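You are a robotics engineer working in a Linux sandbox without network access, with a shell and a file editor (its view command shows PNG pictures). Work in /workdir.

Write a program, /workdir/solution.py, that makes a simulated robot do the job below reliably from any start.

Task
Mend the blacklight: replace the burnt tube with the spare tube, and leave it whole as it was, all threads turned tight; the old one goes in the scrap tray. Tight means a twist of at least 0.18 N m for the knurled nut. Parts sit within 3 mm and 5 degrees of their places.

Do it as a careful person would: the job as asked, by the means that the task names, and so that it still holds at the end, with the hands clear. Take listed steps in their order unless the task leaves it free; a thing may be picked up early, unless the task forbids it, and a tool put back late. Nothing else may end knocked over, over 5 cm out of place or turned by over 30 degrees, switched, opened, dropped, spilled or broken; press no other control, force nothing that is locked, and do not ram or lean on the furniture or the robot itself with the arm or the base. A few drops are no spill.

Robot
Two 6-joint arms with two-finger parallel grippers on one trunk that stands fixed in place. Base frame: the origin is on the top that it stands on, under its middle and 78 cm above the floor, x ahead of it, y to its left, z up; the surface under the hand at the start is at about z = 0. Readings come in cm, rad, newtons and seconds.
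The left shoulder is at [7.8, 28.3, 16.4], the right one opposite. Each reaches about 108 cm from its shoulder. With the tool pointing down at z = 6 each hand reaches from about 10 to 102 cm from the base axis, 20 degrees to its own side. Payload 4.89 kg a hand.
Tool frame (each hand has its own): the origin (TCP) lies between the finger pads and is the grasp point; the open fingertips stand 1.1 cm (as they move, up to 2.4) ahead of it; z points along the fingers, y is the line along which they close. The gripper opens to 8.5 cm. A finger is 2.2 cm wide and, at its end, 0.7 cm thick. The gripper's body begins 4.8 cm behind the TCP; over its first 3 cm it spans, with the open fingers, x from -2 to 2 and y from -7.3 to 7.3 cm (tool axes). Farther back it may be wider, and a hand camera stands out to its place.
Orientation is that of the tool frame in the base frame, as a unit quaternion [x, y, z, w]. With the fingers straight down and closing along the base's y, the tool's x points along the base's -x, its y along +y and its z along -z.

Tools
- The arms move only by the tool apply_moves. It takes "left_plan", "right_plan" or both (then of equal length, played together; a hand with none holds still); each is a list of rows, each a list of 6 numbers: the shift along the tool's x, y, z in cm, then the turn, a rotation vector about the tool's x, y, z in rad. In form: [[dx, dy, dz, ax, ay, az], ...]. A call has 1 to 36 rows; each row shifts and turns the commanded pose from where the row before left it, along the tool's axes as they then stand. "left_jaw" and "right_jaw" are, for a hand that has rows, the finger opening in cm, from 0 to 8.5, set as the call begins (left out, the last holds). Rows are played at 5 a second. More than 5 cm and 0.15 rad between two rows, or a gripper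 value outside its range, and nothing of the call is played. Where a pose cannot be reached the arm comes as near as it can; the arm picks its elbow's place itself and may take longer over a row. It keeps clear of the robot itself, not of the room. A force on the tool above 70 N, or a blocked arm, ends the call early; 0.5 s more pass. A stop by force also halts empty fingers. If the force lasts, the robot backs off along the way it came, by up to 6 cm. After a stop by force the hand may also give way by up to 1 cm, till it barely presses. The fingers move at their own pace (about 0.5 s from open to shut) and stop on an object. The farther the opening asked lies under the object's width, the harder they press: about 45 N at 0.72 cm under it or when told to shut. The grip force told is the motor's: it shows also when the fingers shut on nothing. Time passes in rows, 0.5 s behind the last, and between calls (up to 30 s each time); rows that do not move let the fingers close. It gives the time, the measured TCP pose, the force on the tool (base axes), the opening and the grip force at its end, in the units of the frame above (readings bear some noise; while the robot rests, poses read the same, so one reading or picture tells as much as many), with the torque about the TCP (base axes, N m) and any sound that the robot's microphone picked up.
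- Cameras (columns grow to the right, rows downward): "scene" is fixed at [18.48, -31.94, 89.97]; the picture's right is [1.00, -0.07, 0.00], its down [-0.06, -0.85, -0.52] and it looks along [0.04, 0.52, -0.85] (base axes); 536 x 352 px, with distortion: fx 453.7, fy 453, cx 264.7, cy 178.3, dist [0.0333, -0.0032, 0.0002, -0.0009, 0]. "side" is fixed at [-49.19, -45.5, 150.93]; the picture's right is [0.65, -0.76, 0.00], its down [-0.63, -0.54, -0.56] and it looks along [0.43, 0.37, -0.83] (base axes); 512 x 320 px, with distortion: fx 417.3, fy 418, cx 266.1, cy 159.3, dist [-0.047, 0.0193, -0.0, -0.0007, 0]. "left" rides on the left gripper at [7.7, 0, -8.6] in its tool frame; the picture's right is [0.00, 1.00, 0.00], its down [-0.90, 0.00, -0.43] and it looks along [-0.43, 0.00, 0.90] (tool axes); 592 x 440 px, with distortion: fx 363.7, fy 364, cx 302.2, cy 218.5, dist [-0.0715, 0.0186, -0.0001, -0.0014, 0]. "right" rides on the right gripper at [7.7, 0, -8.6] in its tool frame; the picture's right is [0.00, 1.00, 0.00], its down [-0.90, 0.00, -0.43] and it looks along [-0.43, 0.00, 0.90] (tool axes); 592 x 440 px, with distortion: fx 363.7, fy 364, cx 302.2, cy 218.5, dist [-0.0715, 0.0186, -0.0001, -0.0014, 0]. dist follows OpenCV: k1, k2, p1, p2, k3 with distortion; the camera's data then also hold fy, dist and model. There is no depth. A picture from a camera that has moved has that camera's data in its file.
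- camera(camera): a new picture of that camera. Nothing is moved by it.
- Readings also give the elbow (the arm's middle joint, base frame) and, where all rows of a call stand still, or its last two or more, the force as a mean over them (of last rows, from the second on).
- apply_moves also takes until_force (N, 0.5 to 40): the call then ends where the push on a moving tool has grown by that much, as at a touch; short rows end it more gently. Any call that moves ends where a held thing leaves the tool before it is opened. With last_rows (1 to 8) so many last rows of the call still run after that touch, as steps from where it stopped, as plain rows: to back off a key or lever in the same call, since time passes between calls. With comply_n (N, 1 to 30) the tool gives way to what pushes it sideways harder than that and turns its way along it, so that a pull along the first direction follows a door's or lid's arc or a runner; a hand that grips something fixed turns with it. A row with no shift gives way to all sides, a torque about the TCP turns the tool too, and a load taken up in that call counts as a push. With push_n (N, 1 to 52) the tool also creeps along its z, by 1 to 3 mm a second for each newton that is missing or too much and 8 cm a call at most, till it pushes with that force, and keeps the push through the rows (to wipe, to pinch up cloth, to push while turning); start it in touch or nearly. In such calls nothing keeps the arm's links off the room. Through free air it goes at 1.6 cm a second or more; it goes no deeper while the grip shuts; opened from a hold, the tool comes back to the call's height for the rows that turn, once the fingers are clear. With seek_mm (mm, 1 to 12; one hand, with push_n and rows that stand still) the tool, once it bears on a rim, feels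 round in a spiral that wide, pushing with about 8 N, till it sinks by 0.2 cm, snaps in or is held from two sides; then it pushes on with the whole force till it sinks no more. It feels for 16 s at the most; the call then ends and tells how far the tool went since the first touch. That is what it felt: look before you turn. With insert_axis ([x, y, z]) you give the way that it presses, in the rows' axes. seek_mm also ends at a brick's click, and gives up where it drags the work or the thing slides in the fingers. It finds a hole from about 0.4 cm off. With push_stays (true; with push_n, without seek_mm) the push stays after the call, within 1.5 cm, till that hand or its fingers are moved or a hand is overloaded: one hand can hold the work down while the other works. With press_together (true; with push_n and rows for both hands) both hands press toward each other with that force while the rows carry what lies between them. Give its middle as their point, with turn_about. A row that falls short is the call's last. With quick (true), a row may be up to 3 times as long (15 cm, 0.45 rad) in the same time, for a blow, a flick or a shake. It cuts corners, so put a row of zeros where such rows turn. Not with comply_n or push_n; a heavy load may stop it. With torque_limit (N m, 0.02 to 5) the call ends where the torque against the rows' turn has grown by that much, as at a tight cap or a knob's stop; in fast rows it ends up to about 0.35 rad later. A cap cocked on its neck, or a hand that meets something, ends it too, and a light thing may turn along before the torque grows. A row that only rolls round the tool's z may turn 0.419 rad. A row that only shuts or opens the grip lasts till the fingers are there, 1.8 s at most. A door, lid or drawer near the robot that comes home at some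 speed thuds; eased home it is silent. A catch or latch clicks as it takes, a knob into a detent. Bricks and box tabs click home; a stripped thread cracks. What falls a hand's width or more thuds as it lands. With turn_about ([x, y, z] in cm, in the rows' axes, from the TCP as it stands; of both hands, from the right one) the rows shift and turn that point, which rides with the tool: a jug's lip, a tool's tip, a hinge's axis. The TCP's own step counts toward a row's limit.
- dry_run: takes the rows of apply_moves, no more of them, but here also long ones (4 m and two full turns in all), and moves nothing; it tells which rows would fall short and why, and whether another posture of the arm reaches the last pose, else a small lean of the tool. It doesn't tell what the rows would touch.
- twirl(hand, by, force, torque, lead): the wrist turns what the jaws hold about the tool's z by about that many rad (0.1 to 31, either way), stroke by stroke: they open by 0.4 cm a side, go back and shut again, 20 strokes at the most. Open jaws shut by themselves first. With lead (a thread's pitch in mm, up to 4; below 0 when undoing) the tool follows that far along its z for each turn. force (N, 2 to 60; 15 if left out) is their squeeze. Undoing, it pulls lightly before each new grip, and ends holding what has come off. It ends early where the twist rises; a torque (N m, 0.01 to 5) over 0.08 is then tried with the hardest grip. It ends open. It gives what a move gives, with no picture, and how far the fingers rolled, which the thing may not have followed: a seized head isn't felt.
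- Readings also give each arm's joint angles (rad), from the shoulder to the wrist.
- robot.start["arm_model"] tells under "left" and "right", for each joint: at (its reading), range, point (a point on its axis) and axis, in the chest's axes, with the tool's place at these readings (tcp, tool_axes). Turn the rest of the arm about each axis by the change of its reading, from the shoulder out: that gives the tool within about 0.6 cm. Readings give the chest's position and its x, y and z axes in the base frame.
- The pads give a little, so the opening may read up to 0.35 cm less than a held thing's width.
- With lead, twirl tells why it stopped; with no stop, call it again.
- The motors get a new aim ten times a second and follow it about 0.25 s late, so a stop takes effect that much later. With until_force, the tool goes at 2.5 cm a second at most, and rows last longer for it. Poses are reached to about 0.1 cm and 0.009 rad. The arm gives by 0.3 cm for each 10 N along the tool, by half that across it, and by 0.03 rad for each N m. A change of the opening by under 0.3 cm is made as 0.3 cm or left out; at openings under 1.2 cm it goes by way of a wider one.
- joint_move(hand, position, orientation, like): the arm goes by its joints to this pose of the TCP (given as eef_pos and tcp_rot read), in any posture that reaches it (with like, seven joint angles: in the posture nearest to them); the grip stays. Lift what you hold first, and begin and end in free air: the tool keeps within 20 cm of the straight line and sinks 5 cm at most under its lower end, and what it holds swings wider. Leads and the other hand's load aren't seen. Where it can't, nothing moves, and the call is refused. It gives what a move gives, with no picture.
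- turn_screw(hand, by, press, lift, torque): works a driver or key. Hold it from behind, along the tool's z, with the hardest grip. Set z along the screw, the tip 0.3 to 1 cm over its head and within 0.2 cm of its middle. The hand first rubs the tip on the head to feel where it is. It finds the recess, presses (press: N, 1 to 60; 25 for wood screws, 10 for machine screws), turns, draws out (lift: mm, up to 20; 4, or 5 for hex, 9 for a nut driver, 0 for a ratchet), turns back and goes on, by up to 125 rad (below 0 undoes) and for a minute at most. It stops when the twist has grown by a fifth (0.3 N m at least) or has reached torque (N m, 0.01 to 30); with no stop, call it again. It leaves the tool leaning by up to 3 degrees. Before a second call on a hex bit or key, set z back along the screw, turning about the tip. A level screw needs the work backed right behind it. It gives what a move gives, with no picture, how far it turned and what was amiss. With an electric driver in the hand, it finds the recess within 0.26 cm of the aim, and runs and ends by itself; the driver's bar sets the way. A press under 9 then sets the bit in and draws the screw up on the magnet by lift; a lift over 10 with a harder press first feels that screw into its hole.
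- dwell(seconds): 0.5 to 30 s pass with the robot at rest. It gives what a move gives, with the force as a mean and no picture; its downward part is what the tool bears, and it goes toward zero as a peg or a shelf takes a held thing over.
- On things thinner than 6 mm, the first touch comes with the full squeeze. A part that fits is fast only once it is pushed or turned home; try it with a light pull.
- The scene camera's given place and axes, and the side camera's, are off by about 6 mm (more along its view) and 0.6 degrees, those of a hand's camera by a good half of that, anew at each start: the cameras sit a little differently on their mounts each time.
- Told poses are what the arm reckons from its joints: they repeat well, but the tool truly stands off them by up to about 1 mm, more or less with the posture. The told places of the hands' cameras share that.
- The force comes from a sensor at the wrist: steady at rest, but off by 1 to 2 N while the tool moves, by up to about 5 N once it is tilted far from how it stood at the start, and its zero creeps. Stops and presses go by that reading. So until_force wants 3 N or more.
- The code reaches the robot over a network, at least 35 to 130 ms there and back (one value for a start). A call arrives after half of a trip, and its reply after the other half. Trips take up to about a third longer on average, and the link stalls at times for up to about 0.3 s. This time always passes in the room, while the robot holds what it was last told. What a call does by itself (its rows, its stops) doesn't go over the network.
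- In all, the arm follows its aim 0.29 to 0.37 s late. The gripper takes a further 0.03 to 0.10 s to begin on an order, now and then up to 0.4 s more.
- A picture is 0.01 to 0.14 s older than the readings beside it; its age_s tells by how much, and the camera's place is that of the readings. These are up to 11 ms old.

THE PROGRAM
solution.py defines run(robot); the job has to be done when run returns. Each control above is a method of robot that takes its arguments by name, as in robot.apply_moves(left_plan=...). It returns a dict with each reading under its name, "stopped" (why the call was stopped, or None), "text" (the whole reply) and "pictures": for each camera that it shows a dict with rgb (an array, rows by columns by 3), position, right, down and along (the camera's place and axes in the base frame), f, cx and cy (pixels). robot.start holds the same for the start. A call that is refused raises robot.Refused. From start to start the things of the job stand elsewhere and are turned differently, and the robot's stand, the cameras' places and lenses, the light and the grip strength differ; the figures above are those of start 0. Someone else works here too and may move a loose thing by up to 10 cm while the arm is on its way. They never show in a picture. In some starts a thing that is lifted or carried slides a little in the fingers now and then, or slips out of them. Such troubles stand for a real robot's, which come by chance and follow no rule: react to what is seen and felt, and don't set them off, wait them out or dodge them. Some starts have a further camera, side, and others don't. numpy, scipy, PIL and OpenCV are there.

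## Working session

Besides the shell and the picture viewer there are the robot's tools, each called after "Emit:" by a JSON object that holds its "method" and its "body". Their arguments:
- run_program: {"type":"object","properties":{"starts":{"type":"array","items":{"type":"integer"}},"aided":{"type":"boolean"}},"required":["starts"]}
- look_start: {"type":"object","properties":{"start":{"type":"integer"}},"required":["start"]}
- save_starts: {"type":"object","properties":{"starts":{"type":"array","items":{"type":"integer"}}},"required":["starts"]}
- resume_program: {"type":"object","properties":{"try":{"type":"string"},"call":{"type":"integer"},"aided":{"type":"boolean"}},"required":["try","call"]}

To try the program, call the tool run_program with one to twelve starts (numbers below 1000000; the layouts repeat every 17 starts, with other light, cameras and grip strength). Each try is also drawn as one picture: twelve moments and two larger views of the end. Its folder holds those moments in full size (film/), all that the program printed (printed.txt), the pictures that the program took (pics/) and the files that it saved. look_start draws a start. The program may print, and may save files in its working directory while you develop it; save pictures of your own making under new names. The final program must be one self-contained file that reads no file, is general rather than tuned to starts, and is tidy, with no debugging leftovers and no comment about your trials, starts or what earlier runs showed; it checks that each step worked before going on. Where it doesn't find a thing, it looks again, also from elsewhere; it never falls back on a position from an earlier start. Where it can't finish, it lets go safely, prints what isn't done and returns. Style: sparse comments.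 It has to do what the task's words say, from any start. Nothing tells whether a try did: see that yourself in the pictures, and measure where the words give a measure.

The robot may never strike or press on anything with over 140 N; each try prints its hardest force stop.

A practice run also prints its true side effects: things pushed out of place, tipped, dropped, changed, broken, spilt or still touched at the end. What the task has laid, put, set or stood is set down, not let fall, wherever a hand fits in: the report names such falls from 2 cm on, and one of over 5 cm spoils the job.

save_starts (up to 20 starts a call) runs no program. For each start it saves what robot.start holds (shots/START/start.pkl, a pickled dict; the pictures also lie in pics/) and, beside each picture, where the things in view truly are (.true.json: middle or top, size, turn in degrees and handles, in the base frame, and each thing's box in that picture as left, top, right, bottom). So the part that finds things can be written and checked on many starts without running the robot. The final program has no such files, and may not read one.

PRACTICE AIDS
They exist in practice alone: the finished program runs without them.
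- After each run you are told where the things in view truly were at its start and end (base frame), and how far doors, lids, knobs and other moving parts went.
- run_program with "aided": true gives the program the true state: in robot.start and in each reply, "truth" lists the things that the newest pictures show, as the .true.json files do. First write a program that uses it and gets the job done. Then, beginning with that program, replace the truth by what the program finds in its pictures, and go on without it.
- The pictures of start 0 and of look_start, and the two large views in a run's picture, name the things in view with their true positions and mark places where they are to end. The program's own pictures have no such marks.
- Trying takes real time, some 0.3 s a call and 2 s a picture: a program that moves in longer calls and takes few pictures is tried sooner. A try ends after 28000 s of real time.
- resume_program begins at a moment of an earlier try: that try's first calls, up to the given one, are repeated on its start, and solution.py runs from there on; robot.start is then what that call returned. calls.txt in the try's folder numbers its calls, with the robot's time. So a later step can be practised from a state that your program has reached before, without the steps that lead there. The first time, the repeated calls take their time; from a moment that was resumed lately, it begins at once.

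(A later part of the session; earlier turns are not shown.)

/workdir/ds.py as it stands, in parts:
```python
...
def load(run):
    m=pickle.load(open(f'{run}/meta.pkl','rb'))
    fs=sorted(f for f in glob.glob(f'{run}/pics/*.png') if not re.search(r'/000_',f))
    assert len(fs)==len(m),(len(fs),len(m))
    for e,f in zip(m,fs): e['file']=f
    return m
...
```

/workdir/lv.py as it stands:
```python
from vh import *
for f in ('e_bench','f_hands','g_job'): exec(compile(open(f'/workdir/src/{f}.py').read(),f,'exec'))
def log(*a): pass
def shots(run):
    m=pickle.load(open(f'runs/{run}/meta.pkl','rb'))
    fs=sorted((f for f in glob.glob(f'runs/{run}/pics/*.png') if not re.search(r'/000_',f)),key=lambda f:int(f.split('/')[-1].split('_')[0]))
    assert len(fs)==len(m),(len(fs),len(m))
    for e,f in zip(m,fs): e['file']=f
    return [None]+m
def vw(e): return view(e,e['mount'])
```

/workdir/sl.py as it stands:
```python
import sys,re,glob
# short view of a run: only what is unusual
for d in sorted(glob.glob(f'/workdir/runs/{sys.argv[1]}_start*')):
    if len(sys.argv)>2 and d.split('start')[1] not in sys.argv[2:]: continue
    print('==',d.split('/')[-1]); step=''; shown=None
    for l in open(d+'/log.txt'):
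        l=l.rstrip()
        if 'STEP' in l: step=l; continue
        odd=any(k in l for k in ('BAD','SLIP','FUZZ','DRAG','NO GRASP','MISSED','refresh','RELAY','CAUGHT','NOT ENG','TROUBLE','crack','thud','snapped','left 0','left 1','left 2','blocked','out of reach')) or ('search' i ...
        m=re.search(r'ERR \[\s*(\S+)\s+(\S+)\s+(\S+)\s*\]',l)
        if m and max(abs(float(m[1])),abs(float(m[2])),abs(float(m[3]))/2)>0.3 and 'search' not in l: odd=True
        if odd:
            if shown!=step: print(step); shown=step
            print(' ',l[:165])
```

Emit:
{"method": "run_program", "body": {"starts": [0,1,2,4,5,6,7,10,12,13,15,16], "aided": true}}

```text
start 0: the program ran to its end; ended at 411 s after 240 calls; force stops 0; side effects: none; picture: runs/016_start0/film.png
truly, at the start (base frame, cm): tube guard middle [18.0, 20.0, 5.0], turned -90.0 degrees; filter pane middle [18.0, 20.0, 5.8], turned -90.0 degrees; lamp bezel middle [18.0, 20.0, 6.7], turned -90.0 degrees; spare tube middle [23.5, 55.5, 1.2], turned -169.0 degrees; knurled nut middle [18.0, 29.0, 7.9], turned -90.0 degrees; knurled nut middle [18.0, 11.0, 7.9], turned -90.0 degrees; scrap top [25.0, -9.0, 0.4], turned -90.0 degrees; leaflet middle [43.5, 17.7, 13.3], turned -95.0 degrees; blacklight housing middle [18.0, 20.0, 3.9], turned -90.0 degrees; tube cradle middle [17.1, 56.2, 1.1], turned -128.0 degrees; scrap tray middle [25.0, -9.0, 1.3], turned -90.0 degrees
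truly, at the end (base frame, cm): tube guard middle [18.1, 20.0, 5.0], turned -90.0 degrees; filter pane middle [28.3, 30.3, 1.1], turned -90.0 degrees; lamp bezel middle [31.0, 32.5, 0.4], turned 90.0 degrees; spare tube middle [23.5, 55.5, 1.2], turned -169.0 degrees; knurled nut middle [20.6, 35.5, 0.8], turned -43.0 degrees; knurled nut middle [16.6, 4.4, 0.8], turned -43.0 degrees; burnt tube middle [18.0, 20.0, 3.2], turned -90.0 degrees; scrap top [25.0, -9.0, 0.4], turned -90.0 degrees; leaflet middle [48.1, 17.9, 13.5], turned -90.0 degrees; tube cradle middle [17.1, 56.2, 1.1], turned -128.0 degrees; blacklight housing middle [18.0, 20.0, 3.9], turned -90.0 degrees
Stopped, because the lamp bezel was not found. Not done: take the filter pane off; take the tube guard off; put the burnt tube in the scrap tray; fit the spare tube; put the tube guard back; put the filter pane back; put the lamp bezel back; screw a nut on tight; screw a nut on tight; check the result.

start 1: the program ran to its end; ended at 310 s after 188 calls; force stops 0; side effects: none; picture: runs/016_start1/film.png
truly, at the start (base frame, cm): tube guard middle [13.0, 5.0, 5.0], turned -90.0 degrees; filter pane middle [13.0, 5.0, 5.8], turned -90.0 degrees; lamp bezel middle [13.0, 5.0, 6.7], turned -90.0 degrees; spare tube middle [24.8, 26.2, 1.2], turned -41.0 degrees; knurled nut middle [13.0, 14.0, 7.9], turned -90.0 degrees; knurled nut middle [13.0, -4.0, 7.9], turned -90.0 degrees; scrap top [20.0, -24.0, 0.4], turned -90.0 degrees; leaflet middle [39.1, -4.9, 13.3], turned -96.0 degrees
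truly, at the end (base frame, cm): tube guard middle [13.1, 4.9, 5.0], turned -90.0 degrees; filter pane middle [20.1, 4.8, 1.3], turned -91.0 degrees; lamp bezel middle [22.4, 5.0, 0.4], turned -90.0 degrees; spare tube middle [24.8, 26.2, 1.2], turned -41.0 degrees; knurled nut middle [12.2, 20.6, 0.8], turned -43.0 degrees; knurled nut middle [11.4, -10.8, 0.8], turned -41.0 degrees; burnt tube middle [13.0, 4.9, 3.2], turned -90.0 degrees; scrap top [20.0, -24.0, 0.4], turned -90.0 degrees; tube cradle middle [19.3, 29.9, 1.1], turned -122.0 degrees
Stopped, because the lamp bezel was not found. Not done: take the filter pane off; take the tube guard off; put the burnt tube in the scrap tray; fit the spare tube; put the tube guard back; put the filter pane back; put the lamp bezel back; screw a nut on tight; screw a nut on tight; check the result.

start 2: the program ran to its end; ended at 331 s after 195 calls; force stops 0; side effects: none; picture: runs/016_start2/film.png
truly, at the start (base frame, cm): tube guard middle [18.0, 5.0, 5.0], turned -90.0 degrees; filter pane middle [18.0, 5.0, 5.8], turned -90.0 degrees; lamp bezel middle [18.0, 5.0, 6.7], turned -90.0 degrees; spare tube middle [16.4, 29.8, 0.8], turned 141.0 degrees; knurled nut middle [18.0, 14.0, 7.9], turned -90.0 degrees; knurled nut middle [18.0, -4.0, 7.9], turned -90.0 degrees; scrap top [25.0, -24.0, 0.4], turned -90.0 degrees; leaflet middle [44.1, 11.7, 13.3], turned -90.0 degrees
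truly, at the end (base frame, cm): tube guard middle [17.9, 5.0, 5.0], turned -90.0 degrees; filter pane middle [26.2, 3.8, 1.3], turned -91.0 degrees; lamp bezel middle [27.4, 4.8, 0.4], turned -90.0 degrees; spare tube middle [16.4, 29.8, 0.8], turned 141.0 degrees; knurled nut middle [17.1, 20.7, 0.8], turned -44.0 degrees; knurled nut middle [16.2, -10.8, 0.8], turned -43.0 degrees; burnt tube middle [17.9, 5.0, 3.2], turned -90.0 degrees; scrap top [25.0, -24.0, 0.4], turned -90.0 degrees; tube cradle middle [24.9, 37.2, 1.1], turned -97.0 degrees; leaflet middle [44.1, 11.7, 13.3], turned -90.0 degrees
Stopped, because the lamp bezel was not found. Not done: take the filter pane off; take the tube guard off; put the burnt tube in the scrap tray; fit the spare tube; put the tube guard back; put the filter pane back; put the lamp bezel back; screw a nut on tight; screw a nut on tight; check the result.

start 4: the program ran to its end; ended at 397 s after 236 calls; force stops 0; side effects: none; picture: runs/016_start4/film.png
truly, at the start (base frame, cm): tube guard middle [18.0, 0.0, 5.0], turned -90.0 degrees; filter pane middle [18.0, 0.0, 5.8], turned -90.0 degrees; lamp bezel middle [18.0, 0.0, 6.7], turned -90.0 degrees; spare tube middle [13.2, 21.4, 0.8], turned -125.0 degrees; knurled nut middle [18.0, 9.0, 7.9], turned -90.0 degrees; knurled nut middle [18.0, -9.0, 7.9], turned -90.0 degrees; scrap top [25.0, -29.0, 0.4], turned -90.0 degrees; leaflet middle [42.1, 9.7, 13.3], turned -94.0 degrees; tube cradle middle [26.0, 28.0, 1.1], turned -90.0 degrees; blacklight housing middle [18.0, 0.0, 3.9], turned -90.0 degrees
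truly, at the end (base frame, cm): 
Stopped, because the filter pane could not be gripped. Not done: take the filter pane off; take the tube guard off; put the burnt tube in the scrap tray; fit the spare tube; put the tube guard back; put the filter pane back; put the lamp bezel back; screw a nut on tight; screw a nut on tight; check the result.

start 5: the program ran to its end; ended at 532 s after 390 calls; force stops 0; side effects: none; picture: runs/016_start5/film.png
truly, at the start (base frame, cm): tube guard middle [13.0, 5.0, 5.0], turned -90.0 degrees; filter pane middle [13.0, 5.0, 5.8], turned -90.0 degrees; lamp bezel middle [13.0, 5.0, 6.7], turned -90.0 degrees; spare tube middle [8.1, 26.4, 0.8], turned 12.0 degrees; knurled nut middle [13.0, 14.0, 7.9], turned -90.0 degrees; knurled nut middle [13.0, -4.0, 7.9], turned -90.0 degrees; scrap top [20.0, -24.0, 0.4], turned -90.0 degrees; leaflet middle [36.8, 10.3, 13.3], turned -93.0 degrees
truly, at the end (base frame, cm): tube guard middle [13.6, 5.0, 5.0], turned -87.0 degrees; filter pane middle [7.6, -1.1, 1.4], turned -81.0 degrees; lamp bezel middle [5.3, -17.9, 0.4], turned 90.0 degrees; spare tube middle [13.6, 5.0, 3.3], turned 93.0 degrees; knurled nut middle [11.9, 20.6, 0.8], turned -43.0 degrees; knurled nut middle [12.7, -10.8, 0.8], turned -42.0 degrees; burnt tube middle [19.7, -24.0, 1.2], turned 90.0 degrees; scrap top [20.0, -24.0, 0.4], turned -90.0 degrees; blacklight housing middle [13.5, 5.0, 3.9], turned -87.0 degrees; scrap tray middle [20.0, -24.0, 1.3], turned -90.0 degrees; leaflet middle [39.5, 9.9, 13.3], turned -88.0 degrees
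Stopped, because there is no room to set the filter pane down. Not done: put the filter pane back; put the lamp bezel back; screw a nut on tight; screw a nut on tight; check the result.

start 6: the program ran to its end; ended at 375 s after 250 calls; force stops 0; side effects: none; picture: runs/016_start6/film.png
truly, at the start (base frame, cm): tube guard middle [13.0, 15.0, 5.0], turned -90.0 degrees; filter pane middle [13.0, 15.0, 5.8], turned -90.0 degrees; lamp bezel middle [13.0, 15.0, 6.7], turned -90.0 degrees; spare tube middle [25.7, 51.0, 0.8], turned -88.0 degrees; knurled nut middle [13.0, 24.0, 7.9], turned -90.0 degrees; knurled nut middle [13.0, 6.0, 7.9], turned -90.0 degrees; scrap top [20.0, -14.0, 0.4], turned -90.0 degrees
truly, at the end (base frame, cm): 
Stopped, because the filter pane could not be gripped. Not done: take the filter pane off; take the tube guard off; put the burnt tube in the scrap tray; fit the spare tube; put the tube guard back; put the filter pane back; put the lamp bezel back; screw a nut on tight; screw a nut on tight; check the result.

start 7: the program ran to its end; ended at 189 s after 135 calls; force stops 0; side effects: none; picture: runs/016_start7/film.png
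truly, at the start (base frame, cm): tube guard middle [13.0, 0.0, 5.0], turned -90.0 degrees; filter pane middle [13.0, 0.0, 5.8], turned -90.0 degrees; lamp bezel middle [13.0, 0.0, 6.7], turned -90.0 degrees; spare tube middle [17.6, 16.7, 0.8], turned -170.0 degrees; knurled nut middle [13.0, 9.0, 7.9], turned -90.0 degrees; knurled nut middle [13.0, -9.0, 7.9], turned -90.0 degrees; leaflet middle [38.6, -1.2, 13.3], turned -84.0 degrees
truly, at the end (base frame, cm): tube guard middle [13.0, 0.0, 5.0], turned -90.0 degrees; filter pane middle [13.0, 0.0, 5.9], turned -90.0 degrees; lamp bezel middle [13.0, 0.0, 6.7], turned -90.0 degrees; spare tube middle [17.6, 16.7, 0.8], turned -170.0 degrees; knurled nut middle [13.0, 9.0, 7.9], turned -90.0 degrees; knurled nut middle [12.8, -25.2, 0.8], turned 61.0 degrees; scrap top [20.0, -29.0, 0.4], turned -90.0 degrees; leaflet middle [38.6, -1.2, 13.3], turned -84.0 degrees; blacklight housing middle [13.0, 0.0, 3.9], turned -90.0 degrees
Stopped, because the knurled nut could not be gripped. Not done: take a nut off; take a nut off; take the lamp bezel off; take the filter pane off; take the tube guard off; put the burnt tube in the scrap tray; fit the spare tube; put the tube guard back; put the filter pane back; put the lamp bezel back; screw a nut on tight; screw a nut on tight; check the result.

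start 10: the program ran to its end; ended at 916 s after 553 calls; force stops 0; side effects: none; picture: runs/016_start10/film.png
truly, at the start (base frame, cm): tube guard middle [13.0, 15.0, 5.0], turned -90.0 degrees; filter pane middle [13.0, 15.0, 5.8], turned -90.0 degrees; lamp bezel middle [13.0, 15.0, 6.7], turned -90.0 degrees; spare tube middle [3.2, 21.4, 0.8], turned 90.0 degrees; knurled nut middle [13.0, 24.0, 7.9], turned -90.0 degrees; knurled nut middle [13.0, 6.0, 7.9], turned -90.0 degrees; scrap top [20.0, -14.0, 0.4], turned -90.0 degrees; tube cradle middle [21.0, 43.0, 1.1], turned -90.0 degrees; leaflet middle [36.6, 21.8, 13.3], turned -91.0 degrees
truly, at the end (base frame, cm): tube guard middle [13.0, 15.0, 5.0], turned 90.0 degrees; filter pane middle [13.1, 15.0, 5.8], turned -90.0 degrees; lamp bezel middle [13.1, 15.0, 6.7], turned -90.0 degrees; spare tube middle [13.1, 15.0, 3.2], turned 90.0 degrees; knurled nut middle [13.1, 24.0, 7.9], turned -14.0 degrees; knurled nut middle [13.1, 6.0, 7.9], turned -29.0 degrees; burnt tube middle [20.0, -14.0, 1.2], turned -90.0 degrees; scrap top [20.0, -14.0, 0.4], turned -90.0 degrees; leaflet middle [39.7, 22.4, 13.3], turned -86.0 degrees; blacklight housing middle [13.1, 15.0, 3.9], turned -90.0 degrees
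The blacklight is mended and the burnt tube lies in the scrap tray.

start 12: the program ran to its end; ended at 616 s after 420 calls; force stops 0; side effects: none; picture: runs/016_start12/film.png
truly, at the start (base frame, cm): tube guard middle [18.0, 0.0, 5.0], turned -90.0 degrees; filter pane middle [18.0, 0.0, 5.8], turned -90.0 degrees; lamp bezel middle [18.0, 0.0, 6.7], turned -90.0 degrees; spare tube middle [17.1, 25.2, 0.8], turned -42.0 degrees; knurled nut middle [18.0, 9.0, 7.9], turned -90.0 degrees; knurled nut middle [18.0, -9.0, 7.9], turned -90.0 degrees; scrap top [25.0, -29.0, 0.4], turned -90.0 degrees; leaflet middle [45.3, -0.3, 13.3], turned -84.0 degrees; scrap tray middle [25.0, -29.0, 1.3], turned -90.0 degrees
truly, at the end (base frame, cm): tube guard middle [24.1, -0.3, 1.0], turned 91.0 degrees; filter pane middle [31.6, -0.8, 1.3], turned -90.0 degrees; lamp bezel middle [31.5, -0.7, 0.4], turned -90.0 degrees; spare tube middle [18.1, -0.1, 3.2], turned 90.0 degrees; knurled nut middle [17.1, 15.6, 0.8], turned -77.0 degrees; knurled nut middle [16.6, -16.1, 0.8], turned -17.0 degrees; burnt tube middle [25.3, -28.4, 1.2], turned -90.0 degrees; scrap top [25.0, -29.0, 0.4], turned -90.0 degrees; leaflet middle [48.1, 0.1, 13.5], turned -90.0 degrees; blacklight housing middle [18.1, -0.1, 3.9], turned -90.0 degrees
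Stopped, because the tube guard could not be gripped. Not done: put the tube guard back; put the filter pane back; put the lamp bezel back; screw a nut on tight; screw a nut on tight; check the result.

start 13: the program ran to its end; ended at 324 s after 209 calls; force stops 0; side effects: none; picture: runs/016_start13/film.png
truly, at the start (base frame, cm): tube guard middle [18.0, -10.0, 5.0], turned -90.0 degrees; filter pane middle [18.0, -10.0, 5.8], turned -90.0 degrees; lamp bezel middle [18.0, -10.0, 6.7], turned -90.0 degrees; spare tube middle [22.5, 19.1, 1.1], turned 7.0 degrees; knurled nut middle [18.0, -1.0, 7.9], turned -90.0 degrees; knurled nut middle [18.0, -19.0, 7.9], turned -90.0 degrees; leaflet middle [42.6, -13.2, 13.3], turned -87.0 degrees; scrap tray middle [25.0, -39.0, 1.3], turned -90.0 degrees; blacklight housing middle [18.0, -10.0, 3.9], turned -90.0 degrees
truly, at the end (base frame, cm): tube guard middle [18.0, -10.0, 5.0], turned -90.0 degrees; filter pane middle [18.0, -10.0, 5.9], turned -90.0 degrees; lamp bezel middle [18.0, -10.0, 6.7], turned -90.0 degrees; spare tube middle [22.5, 19.1, 1.1], turned 7.0 degrees; knurled nut middle [19.5, 3.8, 1.3], turned -24.0 degrees; knurled nut middle [29.4, -24.5, 0.8], turned -14.0 degrees; scrap top [25.0, -39.0, 0.4], turned -90.0 degrees; tube cradle middle [14.4, 20.5, 1.1], turned -84.0 degrees
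Stopped, because the knurled nut was not found. Not done: take a nut off; take the lamp bezel off; take the filter pane off; take the tube guard off; put the burnt tube in the scrap tray; fit the spare tube; put the tube guard back; put the filter pane back; put the lamp bezel back; screw a nut on tight; screw a nut on tight; check the result.

start 15: the program ran to its end; ended at 398 s after 215 calls; force stops 0; side effects: none; picture: runs/016_start15/film.png
truly, at the start (base frame, cm): tube guard middle [18.0, -10.0, 5.0], turned -90.0 degrees; filter pane middle [18.0, -10.0, 5.8], turned -90.0 degrees; lamp bezel middle [18.0, -10.0, 6.7], turned -90.0 degrees; spare tube middle [10.7, 8.5, 0.8], turned 120.0 degrees; knurled nut middle [18.0, -1.0, 7.9], turned -90.0 degrees; knurled nut middle [18.0, -19.0, 7.9], turned -90.0 degrees; scrap top [25.0, -39.0, 0.4], turned -90.0 degrees; leaflet middle [42.2, -13.7, 13.3], turned -91.0 degrees; blacklight housing middle [18.0, -10.0, 3.9], turned -90.0 degrees
truly, at the end (base frame, cm): tube guard middle [17.9, -10.0, 5.0], turned -90.0 degrees; filter pane middle [25.1, -9.8, 1.3], turned -90.0 degrees; lamp bezel middle [28.1, -10.1, 0.4], turned -90.0 degrees; spare tube middle [10.7, 8.5, 0.8], turned 120.0 degrees; knurled nut middle [18.3, 5.6, 0.8], turned -43.0 degrees; knurled nut middle [33.4, -40.8, 0.8], turned -13.0 degrees; burnt tube middle [18.0, -10.0, 3.2], turned -90.0 degrees; scrap top [25.0, -39.0, 0.4], turned -90.0 degrees; leaflet middle [42.2, -13.7, 13.3], turned -91.0 degrees; blacklight housing middle [18.0, -10.0, 3.9], turned -90.0 degrees; scrap tray middle [25.0, -39.0, 1.3], turned -90.0 degrees; tube cradle middle [14.4, 18.4, 1.1], turned -67.0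 degrees
Stopped, because the filter pane could not be gripped. Not done: take the filter pane off; take the tube guard off; put the burnt tube in the scrap tray; fit the spare tube; put the tube guard back; put the filter pane back; put the lamp bezel back; screw a nut on tight; screw a nut on tight; check the result.

start 16: the program ran to its end; ended at 428 s after 265 calls; force stops 10, the hardest at 92 N; side effects: none; picture: runs/016_start16/film.png
truly, at the start (base frame, cm): tube guard middle [13.0, 0.0, 5.0], turned -90.0 degrees; filter pane middle [13.0, 0.0, 5.8], turned -90.0 degrees; lamp bezel middle [13.0, 0.0, 6.7], turned -90.0 degrees; spare tube middle [5.6, 19.5, 0.8], turned -3.0 degrees; knurled nut middle [13.0, 9.0, 7.9], turned -90.0 degrees; knurled nut middle [13.0, -9.0, 7.9], turned -90.0 degrees; scrap top [20.0, -29.0, 0.4], turned -90.0 degrees; leaflet middle [39.1, -3.8, 13.3], turned -86.0 degrees
truly, at the end (base frame, cm): tube guard middle [22.6, 0.2, 2.1], turned -90.0 degrees; filter pane middle [22.5, 0.1, 1.3], turned -90.0 degrees; lamp bezel middle [22.6, 0.0, 0.4], turned -90.0 degrees; spare tube middle [20.5, -28.5, 1.2], turned 90.0 degrees; knurled nut middle [16.2, 15.5, 0.8], turned -44.0 degrees; knurled nut middle [11.4, -15.6, 0.8], turned -43.0 degrees; burnt tube middle [14.5, -2.6, 4.3], turned -88.0 degrees; scrap top [20.0, -29.0, 0.4], turned -90.0 degrees; leaflet middle [42.8, 2.0, 13.3], turned -90.0 degrees; tube cradle middle [11.2, 27.5, 1.1], turned -59.0 degrees
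Stopped, because the spare tube could not be gripped. Not done: fit the spare tube; put the tube guard back; put the filter pane back; put the lamp bezel back; screw a nut on tight; screw a nut on tight; check the result.
```

```bash
cd /workdir && python3 sl.py 016 0 1 2 4 6 15 | cut -c1-150 | awk '/search failed/{n++; next} {if(n)print "   (search failed x" n ")"; n=0; print}'
```

```text
== 016_start0
 184.7 STEP take the lamp bezel off
   199.2 FUZZ DROP lamp bezel [21.43 20.    9.16] 3.286 9.655
   203.5 SLIP
   208.6 search lamp bezel #23 ok e0.85 c0.99 s1.00 at [24.79 19.79  0.81] y-90.4 t18.2 ERR [ 0.09 -0.01 -0.09] -0.4 tt167
   208.6 NO GRASP lamp bezel
   216.4 DRAG lamp bezel [ 6.5  -0.04 -0.  ]
   234.1 search lamp bezel #26 ok e0.82 c0.99 s1.00 at [31.06 19.89  0.4 ] y-90.2 t0.0
   234.1 refresh knurled nut #26 ok e0.91 c0.90 s0.44 at [16.55  4.39  0.8 ] y0.0 t0.0
   234.1 refresh knurled nut #26 ok e0.82 c0.97 s1.00 at [20.7  35.63  0.8 ] y0.0 t0.0
   242.8 MISSED lamp bezel
   257.7 hold lamp bezel #31 ok e0.71 c0.93 s0.55 at [30.95 32.51  4.29] y-90.6 t19.4 ERR [-0.15  0.31 -1.11] 1.4 tt156 rel [-2.63  0.07  2.35]
 264.8 STEP take the filter pane off
   280.5 FUZZ DROP filter pane [28.74 30.23  9.18] 14.772 18.086
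   285.2 SLIP
   288.2 track lamp bezel #36 BAD e0.50 c0.43 s1.00 at [31.18 32.53  0.4 ] y-90.9 t0.0 ERR [0.18 0.03 0.  ] -0.9 tt180
   (search failed x17)
   408.1 TROUBLE the lamp bezel was not found
== 016_start1
 209.2 STEP take the filter pane off
   223.2 FUZZ DROP filter pane [20.15  4.85  9.18] 7.011 9.467
   226.6 SLIP
   229.5 track lamp bezel #28 BAD e0.51 c0.59 s1.00 at [22.55  4.82  0.4 ] y-90.4 t0.0 ERR [ 0.15 -0.18  0.  ] -0.4 tt0
   (search failed x15)
   307.0 TROUBLE the lamp bezel was not found
== 016_start15
 217.1 STEP take the filter pane off
   231.8 SLIP
   237.5 search filter pane #27 ok e0.78 c0.98 s1.00 at [ 17.85 -10.     5.81] y89.7 t3.7 ERR [-0.05  0.   -0.09] -0.3 tt0
   256.0 FUZZ DROP filter pane [ 23.86 -10.05   9.16] 5.948 9.404
   260.4 SLIP
   265.8 search filter pane #31 ok e0.77 c0.98 s1.00 at [23.58 -9.85  1.26] y88.1 t1.1 ERR [-0.02  0.05 -0.04] -0.9 tt2
   265.8 NO GRASP filter pane
   276.5 DRAG filter pane [ 2.   -0.06 -0.  ]
   293.5 search filter pane #34 ok e0.83 c0.96 s1.00 at [25.05 -9.79  1.22] y89.3 t0.9 ERR [-0.05  0.01 -0.08] -0.7 tt1
   293.5 refresh knurled nut #34 ok e0.82 c0.97 s1.00 at [18.22  5.68  0.8 ] y0.0 t0.0 ERR [-0.08  0.08  0.  ] 0.0 tt0
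   293.5 refresh lamp bezel #34 BAD e0.58 c0.65 s1.00 at [ 28.07 -10.1    0.4 ] y-90.8 t0.0 ERR [-0.03  0.    0.  ] -0.8 tt0
   308.4 track filter pane #37 BAD e0.78 c0.53 s1.00 at [25.07 -9.78  1.2 ] y89.1 t1.9 ERR [-0.03  0.02 -0.1 ] -0.9 tt1
   317.1 search filter pane #38 ok e0.81 c0.94 s1.00 at [25.05 -9.79  1.14] y89.3 t1.0 ERR [-0.05  0.01 -0.16] -0.7 tt1
   323.7 track filter pane #39 BAD e0.77 c0.42 s1.00 at [25.07 -9.9   1.07] y89.2 t1.4 ERR [-0.03 -0.1  -0.23] -0.8 tt1
   332.4 search filter pane #40 ok e0.84 c0.94 s1.00 at [25.03 -9.81  1.15] y89.3 t1.1 ERR [-0.07 -0.01 -0.15] -0.7 tt1
   339.0 track filter pane #41 BAD e0.79 c0.50 s1.00 at [25.05 -9.78  1.24] y89.0 t1.8 ERR [-0.05  0.02 -0.06] -1.0 tt1
   347.6 search filter pane #42 ok e0.81 c0.94 s1.00 at [25.05 -9.82  1.19] y89.2 t2.7 ERR [-0.05 -0.02 -0.11] -0.8 tt1
   362.7 track filter pane #45 BAD e0.78 c0.57 s1.00 at [25.06 -9.79  1.26] y89.1 t2.3 ERR [-0.04  0.01 -0.04] -0.9 tt1
   371.2 search filter pane #46 ok e0.84 c0.94 s1.00 at [25.04 -9.79  1.14] y89.3 t1.1 ERR [-0.06  0.01 -0.16] -0.7 tt1
   377.7 track filter pane #47 BAD e0.74 c0.41 s1.00 at [25.05 -9.92  0.99] y89.3 t1.5 ERR [-0.05 -0.12 -0.31] -0.7 tt1
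   386.3 search filter pane #48 ok e0.83 c0.94 s1.00 at [25.05 -9.78  1.2 ] y89.2 t2.1 ERR [-0.05  0.02 -0.1 ] -0.8 tt1
   394.5 TROUBLE the filter pane could not be gripped
== 016_start2
 224.5 STEP take the filter pane off
   239.3 FUZZ DROP filter pane [22.92  4.88  9.16] 5.101 9.543
   243.7 SLIP
   246.7 track lamp bezel #30 BAD e0.44 c0.61 s1.00 at [27.35  4.83  0.4 ] y-90.2 t0.0 ERR [-0.05  0.03  0.  ] -0.2 tt0
   (search failed x15)
   327.2 TROUBLE the lamp bezel was not found
== 016_start4
 188.6 STEP take the lamp bezel off
   203.6 FUZZ DROP lamp bezel [22.72 -0.09  9.15] 4.772 9.456
   207.5 SLIP
   212.8 search lamp bezel #23 ok e0.84 c0.99 s1.00 at [27.27  0.02  0.4 ] y88.1 t0.0
   227.6 hold lamp bezel #26 ok e0.75 c0.97 s0.59 at [ 34.21 -22.76   4.04] y-89.6 t0.9 ERR [ 0.01 -0.06 -0.66] -0.6 tt176 rel [-2.54  0.02  2.62]
 233.9 STEP take the filter pane off
   248.8 FUZZ DROP filter pane [20.34 -0.11  9.19] 2.350 9.403
   252.4 SLIP
   257.8 search filter pane #32 ok e0.90 c0.91 s1.00 at [23.62 -0.02  1.1 ] y-90.1 t17.7
   257.8 NO GRASP filter pane
   266.7 DRAG filter pane [ 6.5  -0.01 -0.  ]
   283.4 search filter pane #35 ok e0.87 c0.98 s1.00 at [29.61  0.15  0.45] y89.9 t0.0
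   283.4 refresh knurled nut #35 BAD e0.43 c0.94 s0.55 at [ 16.93 -15.55   0.8 ] y0.0 t0.0
   283.4 refresh knurled nut #35 ok e0.87 c0.94 s0.47 at [16.95 15.47  0.8 ] y0.0 t0.0
   292.9 MISSED filter pane
   298.0 track filter pane #38 BAD e0.85 c0.63 s1.00 at [29.6   0.13  0.45] y89.8 t0.0
   302.8 search filter pane #39 ok e0.88 c0.98 s1.00 at [29.62  0.16  0.45] y89.9 t0.0
   308.6 track filter pane #40 BAD e0.84 c0.63 s1.00 at [29.63  0.17  0.45] y89.8 t0.0
   313.4 search filter pane #41 ok e0.89 c0.97 s1.00 at [29.62  0.16  0.45] y89.9 t0.0
   319.3 track filter pane #42 BAD e0.85 c0.63 s1.00 at [29.63  0.16  0.45] y89.8 t0.0
   324.1 search filter pane #43 ok e0.89 c0.98 s1.00 at [29.63  0.17  0.45] y89.9 t0.0
   330.0 track filter pane #44 BAD e0.84 c0.63 s1.00 at [29.62  0.15  0.45] y89.8 t0.0
   334.7 search filter pane #45 ok e0.87 c0.98 s1.00 at [29.62  0.17  0.45] y90.0 t0.0
   340.6 track filter pane #46 BAD e0.85 c0.63 s1.00 at [29.62  0.14  0.45] y89.8 t0.0
   345.4 search filter pane #47 ok e0.88 c0.98 s1.00 at [29.63  0.16  0.45] y90.0 t0.0
   351.1 track filter pane #48 BAD e0.83 c0.63 s1.00 at [29.62  0.15  0.45] y89.8 t0.0
   355.9 search filter pane #49 ok e0.88 c0.98 s1.00 at [29.57  0.16  0.45] y90.0 t0.0
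   361.9 track filter pane #50 BAD e0.86 c0.64 s1.00 at [29.61  0.17  0.45] y89.8 t0.0
   366.6 search filter pane #51 ok e0.89 c0.98 s1.00 at [29.61  0.19  0.45] y90.0 t0.0
   372.5 track filter pane #52 BAD e0.84 c0.63 s1.00 at [29.62  0.15  0.45] y89.8 t0.0
   377.3 search filter pane #53 ok e0.89 c0.98 s1.00 at [29.6   0.16  0.45] y90.0 t0.0
   383.1 track filter pane #54 BAD e0.84 c0.63 s1.00 at [29.62  0.15  0.45] y89.8 t0.0
   387.9 search filter pane #55 ok e0.88 c0.98 s1.00 at [29.63  0.16  0.45] y90.0 t0.0
   393.7 track filter pane #56 BAD e0.84 c0.64 s1.00 at [29.6   0.15  0.45] y89.8 t0.0
   393.7 TROUBLE the filter pane could not be gripped
== 016_start6
 191.8 STEP take the lamp bezel off
   206.9 FUZZ DROP lamp bezel [14.11 14.87  9.2 ] 1.250 9.748
   210.7 SLIP
   216.1 search lamp bezel #23 ok e0.87 c0.99 s1.00 at [22.32 14.39  0.4 ] y93.2 t0.0 ERR [ 0.02 -0.11  0.  ] 0.2 tt180
 247.2 STEP take the filter pane off
   267.1 FUZZ DROP filter pane [10.86  1.37  9.24] 13.683 29.224
   272.0 SLIP
   275.2 track lamp bezel #31 BAD e0.49 c0.79 s1.00 at [  8.6  -14.04   0.4 ] y-90.3 t0.0
   (search failed x1)
   282.8 search lamp bezel #33 ok e0.74 c0.77 s1.00 at [  8.48 -14.05   0.4 ] y89.8 t0.0
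   287.4 search filter pane #34 ok e0.65 c0.98 s1.00 at [7.87 0.87 0.61] y113.4 t7.0
   287.4 NO GRASP filter pane
   296.4 search filter pane #36 ok e0.77 c0.98 s1.00 at [8.13 0.96 1.2 ] y114.0 t13.3
   296.4 NO GRASP filter pane
   303.5 search filter pane #38 ok e0.75 c0.98 s1.00 at [8.13 0.99 1.22] y114.1 t13.7
   303.5 NO GRASP filter pane
   310.6 search filter pane #40 ok e0.74 c0.98 s1.00 at [8.1  0.96 1.24] y114.0 t13.6
   310.6 NO GRASP filter pane
   317.8 search filter pane #42 ok e0.61 c0.95 s1.00 at [ 7.27  1.43 -0.3 ] y114.3 t7.5
   317.8 NO GRASP filter pane
   325.0 search filter pane #44 ok e0.53 c0.98 s1.00 at [7.89 0.81 0.83] y113.4 t4.8
   325.0 NO GRASP filter pane
   332.3 search filter pane #46 ok e0.79 c0.98 s1.00 at [8.11 0.97 1.17] y113.9 t13.5
   332.3 NO GRASP filter pane
   339.4 search filter pane #48 ok e0.74 c0.98 s1.00 at [8.12 0.97 1.22] y114.2 t13.2
   339.4 NO GRASP filter pane
   346.6 search filter pane #50 ok e0.76 c0.98 s1.00 at [8.13 0.97 1.23] y114.0 t13.4
   346.6 NO GRASP filter pane
   353.6 search filter pane #52 ok e0.79 c0.98 s1.00 at [8.12 0.97 1.23] y114.1 t13.2
   353.6 NO GRASP filter pane
   360.8 search filter pane #54 ok e0.78 c0.98 s1.00 at [8.11 0.96 1.2 ] y113.8 t13.3
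   360.8 NO GRASP filter pane
   367.8 search filter pane #56 ok e0.77 c0.98 s1.00 at [8.14 0.97 1.21] y114.0 t13.6
   367.8 NO GRASP filter pane
   372.2 TROUBLE the filter pane could not be gripped
```

```bash
cd /workdir && cat > t15.py <<'E'
import sys,pickle,glob,numpy as np
name=sys.argv[2] if len(sys.argv)>2 else 'blacklight housing'
for d in sorted(glob.glob(f'runs/{sys.argv[1]}_start*')):
    m=pickle.load(open(d+'/meta.pkl','rb')); last=None; out=[]
    for i,e in enumerate(m):
        c=[t for t in e['truth'] if t['name']==name and 'centre' in t]
        if not c: continue
        p=np.array([*c[0]['centre'][:2],c[0]['yaw']])
        if last is not None and abs(p-last).max()>0.14: out.append(f"  #{li}->{i+1} {round(e['t'])} {e['tag']} {last}->{p}")
        if last is None or abs(p-last).max()>0.14: last=p
        li=i+1
    if out: print(d,*out,sep='\n')
E
python3 t15.py 016 leaflet; python3 t15.py 015 leaflet; echo LAMP; python3 t15.py 016
```

```text
runs/016_start0
  #25->30 254 take the lamp bezel off [ 43.5  17.7 -95. ]->[ 44.   17.7 -95. ]
  #30->31 258 take the lamp bezel off [ 44.   17.7 -95. ]->[ 48.1  17.9 -90. ]
runs/016_start10
  #87->88 612 put the filter pane back [ 36.6  21.8 -91. ]->[ 38.5  22.1 -88. ]
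  #96->97 646 put the lamp bezel back [ 38.5  22.1 -88. ]->[ 38.9  22.2 -87. ]
  #98->99 659 put the lamp bezel back [ 38.9  22.2 -87. ]->[ 39.4  22.3 -87. ]
  #100->101 668 put the lamp bezel back [ 39.4  22.3 -87. ]->[ 39.6  22.3 -86. ]
runs/016_start12
  #48->49 371 take the tube guard off [ 45.3  -0.3 -84. ]->[ 48.1   0.1 -90. ]
runs/016_start4
  #25->26 228 take the lamp bezel off [ 42.1   9.7 -94. ]->[ 43.1   9.4 -91. ]
runs/016_start5
  #25->26 234 take the lamp bezel off [ 36.8  10.3 -93. ]->[ 36.9  10.3 -92. ]
  #27->28 244 take the lamp bezel off [ 36.9  10.3 -92. ]->[ 37.2  10.4 -92. ]
  #29->30 253 take the lamp bezel off [ 37.2  10.4 -92. ]->[ 37.5  10.4 -92. ]
  #31->32 262 take the lamp bezel off [ 37.5  10.4 -92. ]->[ 37.8  10.5 -91. ]
  #33->34 270 take the lamp bezel off [ 37.8  10.5 -91. ]->[ 38.   10.5 -91. ]
  #41->42 318 take the filter pane off [ 38.   10.5 -91. ]->[ 39.1  10.  -89. ]
  #50->51 373 take the tube guard off [ 39.1  10.  -89. ]->[ 39.5   9.9 -88. ]
LAMP
runs/016_start5
  #77->78 523 put the filter pane back [ 13.   5. -90.]->[ 13.5   5.  -87. ]
```

```bash
cd /workdir && python3 sl.py 016 5 7 12 13 16 | cut -c1-140 | awk '/search failed/{n++; next} {if(n)print "   (search failed x" n ")"; n=0; print}' | awk '/^==/{c=0} {c++; if(c<34)print}'
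```

```text
== 016_start12
 115.7 STEP take a nut off
   180.7 FUZZ DROP knurled nut [17.84  9.95  9.55] 1.070 6.775
   185.4 SLIP
   188.0 search knurled nut #17 ok e0.89 c0.97 s1.00 at [17.36 14.7   0.8 ] y0.0 t0.0 ERR [-0.04  0.    0.  ] 0.0 tt0
 207.2 STEP take the lamp bezel off
   222.7 FUZZ DROP lamp bezel [21.73 -0.13  9.16] 3.658 9.736
   227.2 SLIP
   232.6 search lamp bezel #26 ok e0.85 c0.99 s1.00 at [24.99 -0.16  0.94] y-90.1 t10.5 ERR [ 0.09 -0.16  0.04] -0.1 tt168
   232.6 NO GRASP lamp bezel
   241.2 DRAG lamp bezel [ 6.5  -0.01 -0.  ]
   258.4 search lamp bezel #29 ok e0.83 c0.99 s1.00 at [31.23  0.11  0.4 ] y-90.1 t0.0 ERR [ 0.03 -0.09  0.  ] -0.1 tt180
   258.4 refresh knurled nut #29 ok e0.85 c0.97 s0.95 at [ 16.57 -16.25   0.8 ] y0.0 t0.0 ERR [-0.03 -0.15  0.  ] 0.0 tt0
   258.4 refresh knurled nut #29 ok e0.87 c0.97 s1.00 at [17.04 15.53  0.8 ] y0.0 t0.0 ERR [-0.06 -0.07  0.  ] 0.0 tt0
 303.8 STEP take the tube guard off
   321.0 SLIP
   326.6 search tube guard #43 ok e0.78 c0.99 s1.00 at [25.75 -0.61  0.4 ] y90.1 t0.0 ERR [ 0.05 -0.11  0.  ] 0.1 tt0
   326.6 NO GRASP tube guard
   337.7 DRAG tube guard [-0.02  8.5   0.  ]
   354.6 search tube guard #46 ok e0.81 c0.99 s1.00 at [25.73  7.68  0.4 ] y90.1 t0.0 ERR [ 0.03 -0.12  0.  ] 0.1 tt0
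   354.6 refresh filter pane #46 BAD e0.87 c0.63 s1.00 at [31.57 -0.82  1.25] y-89.8 t0.0 ERR [-0.03 -0.02 -0.05] 0.2 tt0
   354.6 refresh knurled nut #46 ok e0.91 c0.97 s1.00 at [17.04 15.54  0.8 ] y0.0 t0.0 ERR [-0.06 -0.06  0.  ] 0.0 tt0
   371.4 hold tube guard #49 ok e0.48 c0.98 s0.53 at [31.58 -1.07  4.56] y-90.0 t2.0 ERR [-0.22  0.03 -0.94] 1.0 tt8 rel [-5.97  0.08  1.82]
 378.5 STEP put the burnt tube in the scrap tray
   (search failed x4)
   399.2 search scrap tray #55 ok e0.77 c0.93 s1.00 at [ 25.07 -29.02   1.3 ] y90.0 t0.0 ERR [ 0.07 -0.02  0.  ] 0.0 tt0
   416.6 track scrap tray #58 ok e0.77 c0.96 s0.53 at [ 25.01 -28.42   1.3 ] y90.0 t0.0 ERR [0.01 0.58 0.  ] -0.0 tt0
   (search failed x9)
   466.1 search scrap tray #69 ok e0.68 c0.99 s1.00 at [ 25.07 -29.14   1.3 ] y90.0 t0.0 ERR [ 0.07 -0.14  0.  ] -0.0 tt0
 466.1 STEP fit the spare tube
   478.6 MISSED spare tube
   480.2 track spare tube #71 BAD e0.02 c0.52 s1.00 at [17.31 25.32  0.8 ] y139.4 t0.0 ERR [6.71 2.52 0.  ] -21.6 tt87
   483.2 search spare tube #72 ok e0.80 c0.99 s1.00 at [10.34 22.76  0.79] y161.3 t0.0 ERR [-0.26 -0.04 -0.01] 0.3 tt87
== 016_start13
  39.4 STEP take a nut off
   106.3 hold knurled nut #13 ok e0.71 c0.97 s0.66 at [ 29.38 -23.51   9.07] y-90.0 t0.8 ERR [ 0.08  0.39 -0.33] -0.0 tt1 rel [-0.53 -0.02  
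 112.9 STEP take a nut off
   174.6 FUZZ DROP knurled nut [17.4   3.06  9.5 ] 3.989 6.950
   179.6 SLIP
   (search failed x5)
   199.9 search knurled nut #23 ok e0.57 c0.97 s1.00 at [19.41  4.21  0.8 ] y0.0 t0.0 ERR [-0.09  0.41 -0.5 ] 0.0 tt90
   204.0 track knurled nut #24 BAD e0.40 c0.97 s1.00 at [19.5   4.02  0.8 ] y0.0 t0.0 ERR [-0.    0.22 -0.5 ] 0.0 tt90
   (search failed x5)
   224.9 search knurled nut #30 ok e0.58 c0.97 s1.00 at [19.39  4.19  0.8 ] y0.0 t0.0 ERR [-0.11  0.39 -0.5 ] 0.0 tt90
   229.0 track knurled nut #31 BAD e0.42 c0.97 s1.00 at [19.48  3.93  0.8 ] y0.0 t0.0 ERR [-0.02  0.13 -0.5 ] 0.0 tt90
   (search failed x5)
   249.7 search knurled nut #37 ok e0.58 c0.97 s1.00 at [19.42  4.23  0.8 ] y0.0 t0.0 ERR [-0.08  0.43 -0.5 ] 0.0 tt90
   253.6 track knurled nut #38 BAD e0.41 c0.93 s1.00 at [19.3   4.19  0.8 ] y0.0 t0.0 ERR [-0.2   0.39 -0.5 ] 0.0 tt90
   (search failed x15)
   321.9 TROUBLE the knurled nut was not found
== 016_start16
 265.2 STEP put the burnt tube in the scrap tray
   268.9 search scrap tray #34 ok e0.55 c0.98 s0.95 at [ 20.23 -28.48   1.3 ] y89.8 t0.0
   283.1 FUZZ DROP burnt tube [14.35 -4.32  9.56] 4.422 29.422
   288.1 SLIP
   292.2 search scrap tray #37 ok e0.57 c0.99 s0.95 at [ 20.31 -28.45   1.3 ] y90.0 t0.0
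   (search failed x3)
   315.4 search burnt tube #41 ok e0.72 c0.91 s0.98 at [ 7.17 19.11  1.59] y-2.0 t0.5 ERR [-7.33 21.71 -2.71] 86.0 tt38
   323.8 track burnt tube #42 ok e0.65 c0.80 s1.00 at [ 5.63 19.51  0.8 ] y-3.1 t0.0 ERR [-8.87 22.11 -3.5 ] 84.9 tt38
   325.9 track burnt tube #43 ok e0.58 c0.80 s1.00 at [ 5.61 19.51  0.8 ] y-3.0 t0.0 ERR [-8.89 22.11 -3.5 ] 85.0 tt38
   332.9 hold burnt tube #44 ok e0.52 c0.93 s0.48 at [ 5.7  19.51  4.43] y176.8 t1.6 ERR [-8.8  22.11  0.13] 84.8 tt38 rel [-0.1  -0.01  2.2
   340.5 track scrap tray #45 ok e0.77 c0.94 s0.63 at [ 20.15 -28.41   1.3 ] y89.8 t0.0 ERR [0.15 0.59 0.  ] -0.2 tt0
   349.6 track burnt tube #46 ok e0.62 c0.93 s0.77 at [ 20.59 -28.53   1.2 ] y90.0 t0.0 ERR [  6.09 -25.93  -3.1 ] -2.0 tt38
   354.1 search scrap tray #47 ok e0.56 c0.97 s0.93 at [ 20.29 -28.46   1.3 ] y90.0 t0.0
   354.1 track burnt tube #47 ok e0.61 c0.80 s1.00 at [ 20.49 -28.45   1.2 ] y90.5 t0.0 ERR [  5.99 -25.85  -3.1 ] -1.5 tt38
 354.1 STEP fit the spare tube
   360.3 track spare tube #48 BAD e0.00 c0.52 s1.00 at [ 5.57 19.63  0.8 ] y177.0 t0.0 ERR [-14.93  48.13  -0.4 ] 87.0 tt21
   (search failed x4)
   383.7 search spare tube #53 ok e0.59 c0.96 s1.00 at [29.43  9.55  0.8 ] y93.5 t0.0 ERR [ 8.93 38.05 -0.4 ] 3.5 tt21
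   389.2 track spare tube #54 BAD e0.26 c0.52 s1.00 at [29.45  9.6   0.8 ] y93.6 t0.0 ERR [ 8.95 38.1  -0.4 ] 3.6 tt21
   (search failed x3)
   406.0 search spare tube #58 ok e0.62 c0.91 s1.00 at [64.13 25.8   0.8 ] y16.0 t0.0 ERR [43.63 54.3  -0.4 ] -74.0 tt21
   425.2 TROUBLE the spare tube could not be gripped
== 016_start5
 185.1 STEP take the lamp bezel off
   199.9 FUZZ DROP lamp bezel [18.03  4.88  9.13] 5.211 9.784
   204.2 SLIP
   209.4 search lamp bezel #23 ok e0.80 c0.99 s1.00 at [18.79  4.74  1.01] y-90.2 t15.4 ERR [-0.01 -0.06  0.01] -0.2 tt16
   209.4 NO GRASP lamp bezel
   217.5 DRAG lamp bezel [ 6.5  -0.02 -0.  ]
   234.1 search lamp bezel #26 ok e0.80 c0.99 s1.00 at [24.68  5.27  0.4 ] y-92.0 t0.0 ERR [-0.02  0.07  0.  ] 0.0 tt0
   234.1 refresh knurled nut #26 BAD e0.85 c0.50 s0.58 at [ 11.17 -10.81   0.8 ] y0.0 t0.0 ERR [-0.23 -0.01  0.  ] 0.0 tt0
   234.1 refresh knurled nut #26 ok e0.81 c0.94 s0.56 at [11.77 20.78  0.8 ] y0.0 t0.0 ERR [-0.13  0.18  0.  ] 0.0 tt0
   242.4 MISSED lamp bezel
   251.2 MISSED lamp bezel
   260.4 MISSED lamp bezel
   268.2 MISSED lamp bezel
   285.2 hold lamp bezel #37 BAD e0.77 c0.44 s0.51 at [  5.3  -17.94   9.11] y90.2 t1.1 ERR [-0.1  -0.04 -0.19] 0.2 tt2 rel [-5.93 -0.06  2.
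 324.6 STEP take the tube guard off
   344.3 FUZZ DROP tube guard [15.31  2.57  9.13] 3.489 31.709
   348.5 SLIP
   354.1 search tube guard #48 ok e0.87 c0.99 s1.00 at [22.39  2.72  0.4 ] y84.3 t0.0
 379.4 STEP put the burnt tube in the scrap tray
   384.3 search scrap tray #53 ok e0.77 c0.99 s1.00 at [ 19.99 -23.98   1.3 ] y89.9 t0.0 ERR [-0.01  0.02  0.  ] -0.1 tt0
   398.0 hold burnt tube #55 ok e0.60 c0.71 s0.63 at [12.78  4.98  8.99] y-90.2 t1.9 ERR [-0.12 -0.02 -0.61] -0.2 tt0 rel [0.06 0.06 2.46]
   404.5 hold burnt tube #56 ok e0.61 c0.84 s0.68 at [ 19.84 -23.96   9.56] y89.9 t7.5 ERR [-0.06  0.04 -0.64] -0.1 tt8 rel [ 0.06 -0.07  2.
   404.5 track scrap tray #56 BAD e0.79 c0.81 s0.43 at [ 19.94 -23.98   1.3 ] y89.9 t0.0 ERR [-0.06  0.02  0.  ] -0.1 tt0
   406.7 hold burnt tube #57 ok e0.61 c0.93 s0.70 at [ 19.97 -23.99   4.87] y90.3 t7.4 ERR [-0.13  0.01 -0.63] 0.3 tt8 rel [ 0.06 -0.08  2.5
   423.9 search scrap tray #59 ok e0.76 c0.99 s1.00 at [ 19.97 -23.96   1.3 ] y89.9 t0.0 ERR [-0.03  0.04  0.  ] -0.1 tt0
 423.9 STEP fit the spare tube
   454.9 snapped spare tube True 3.180
 484.2 STEP put the filter pane back
   495.2 FUZZ DROP filter pane [10.8  -1.47  9.19] 12.373 19.326
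   500.5 SLIP
   503.3 search filter pane #76 ok e0.60 c0.86 s1.00 at [ 7.08 -1.06  1.19] y92.7 t1.7 ERR [-0.12  0.04 -0.11] -0.3 tt1
   522.6 RELAY filter pane
== 016_start7
  41.5 STEP take a nut off
   106.3 FUZZ DROP knurled nut [ 12.12 -12.71   9.5 ] 3.861 6.845
   111.8 SLIP
   114.4 search knurled nut #13 ok e0.78 c0.97 s1.00 at [ 12.94 -25.1    0.8 ] y0.0 t0.0 ERR [0.14 0.1  0.  ] -0.0 tt180
   114.4 NO GRASP knurled nut
   119.3 search knurled nut #15 ok e0.54 c0.97 s1.00 at [ 9.8  10.52  1.6 ] y0.0 t0.0 ERR [-3.2   1.52 -6.3 ] -0.0 tt0
   122.8 track knurled nut #16 BAD e0.34 c0.97 s1.00 at [11.27 10.72  0.8 ] y0.0 t0.0 ERR [-1.73  1.72 -7.1 ] -0.0 tt0
   125.7 search knurled nut #17 ok e0.59 c0.97 s1.00 at [12.54  8.88  6.2 ] y0.0 t0.0 ERR [-0.46 -0.12 -1.7 ] -0.0 tt0
   125.7 NO GRASP knurled nut
   131.5 search knurled nut #19 ok e0.57 c0.97 s1.00 at [12.55  8.93  6.2 ] y0.0 t0.0 ERR [-0.45 -0.07 -1.7 ] -0.0 tt0
   131.5 NO GRASP knurled nut
   137.8 search knurled nut #21 ok e0.61 c0.97 s1.00 at [12.47  8.98  6.2 ] y0.0 t0.0 ERR [-0.53 -0.02 -1.7 ] -0.0 tt0
   137.8 NO GRASP knurled nut
   144.3 search knurled nut #23 ok e0.59 c0.97 s1.00 at [12.55  9.03  6.2 ] y0.0 t0.0 ERR [-0.45  0.03 -1.7 ] -0.0 tt0
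   144.3 NO GRASP knurled nut
   150.6 search knurled nut #25 ok e0.60 c0.97 s1.00 at [12.53  9.01  6.2 ] y0.0 t0.0 ERR [-0.47  0.01 -1.7 ] -0.0 tt0
   150.6 NO GRASP knurled nut
   157.1 search knurled nut #27 ok e0.61 c0.97 s1.00 at [12.52  9.02  6.2 ] y0.0 t0.0 ERR [-0.48  0.02 -1.7 ] -0.0 tt0
   157.1 NO GRASP knurled nut
   163.3 search knurled nut #29 ok e0.59 c0.97 s1.00 at [12.53  9.01  6.2 ] y0.0 t0.0 ERR [-0.47  0.01 -1.7 ] -0.0 tt0
   163.3 NO GRASP knurled nut
   169.8 search knurled nut #31 ok e0.58 c0.97 s1.00 at [12.54  9.    6.2 ] y0.0 t0.0 ERR [-0.46 -0.   -1.7 ] -0.0 tt0
   169.8 NO GRASP knurled nut
   176.2 search knurled nut #33 ok e0.58 c0.97 s1.00 at [12.5   8.99  6.2 ] y0.0 t0.0 ERR [-0.5  -0.01 -1.7 ] -0.0 tt0
   176.2 NO GRASP knurled nut
   182.9 search knurled nut #35 ok e0.61 c0.97 s1.00 at [12.55  9.04  6.2 ] y0.0 t0.0 ERR [-0.45  0.04 -1.7 ] -0.0 tt0
   182.9 NO GRASP knurled nut
   186.9 TROUBLE the knurled nut could not be gripped
```

```bash
cd /workdir && cat > t16.py <<'E'
from lv import *
A=shots('016_start4'); B=shots('016_start15'); C=shots('016_start13'); D=shots('016_start0')
n=[i for i in range(1,len(C)) if any(t['name']=='knurled nut' and abs(t['centre'][2]-1.3)<.05 for t in C[i]['truth'])][1]
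cv2.imwrite('v/a.png',np.vstack([np.hstack([cv2.imread(e['file']) for e in r]) for r in ((A[8],A[40]),(B[39],C[n]))]))
print([t for t in A[8]['truth'] if t['name']=='leaflet'],A[8]['tool'][:3,3],n)
E
python3 t16.py
```

```text
[{'name': 'leaflet', 'centre': [42.1, 9.7, 13.3], 'size': [42.0, 19.3, 26.5], 'yaw': -94.0, 'tilt': 0, 'foot_top_z': [0.0, 26.5]}] [26.93 -0.15 39.95] 19
```

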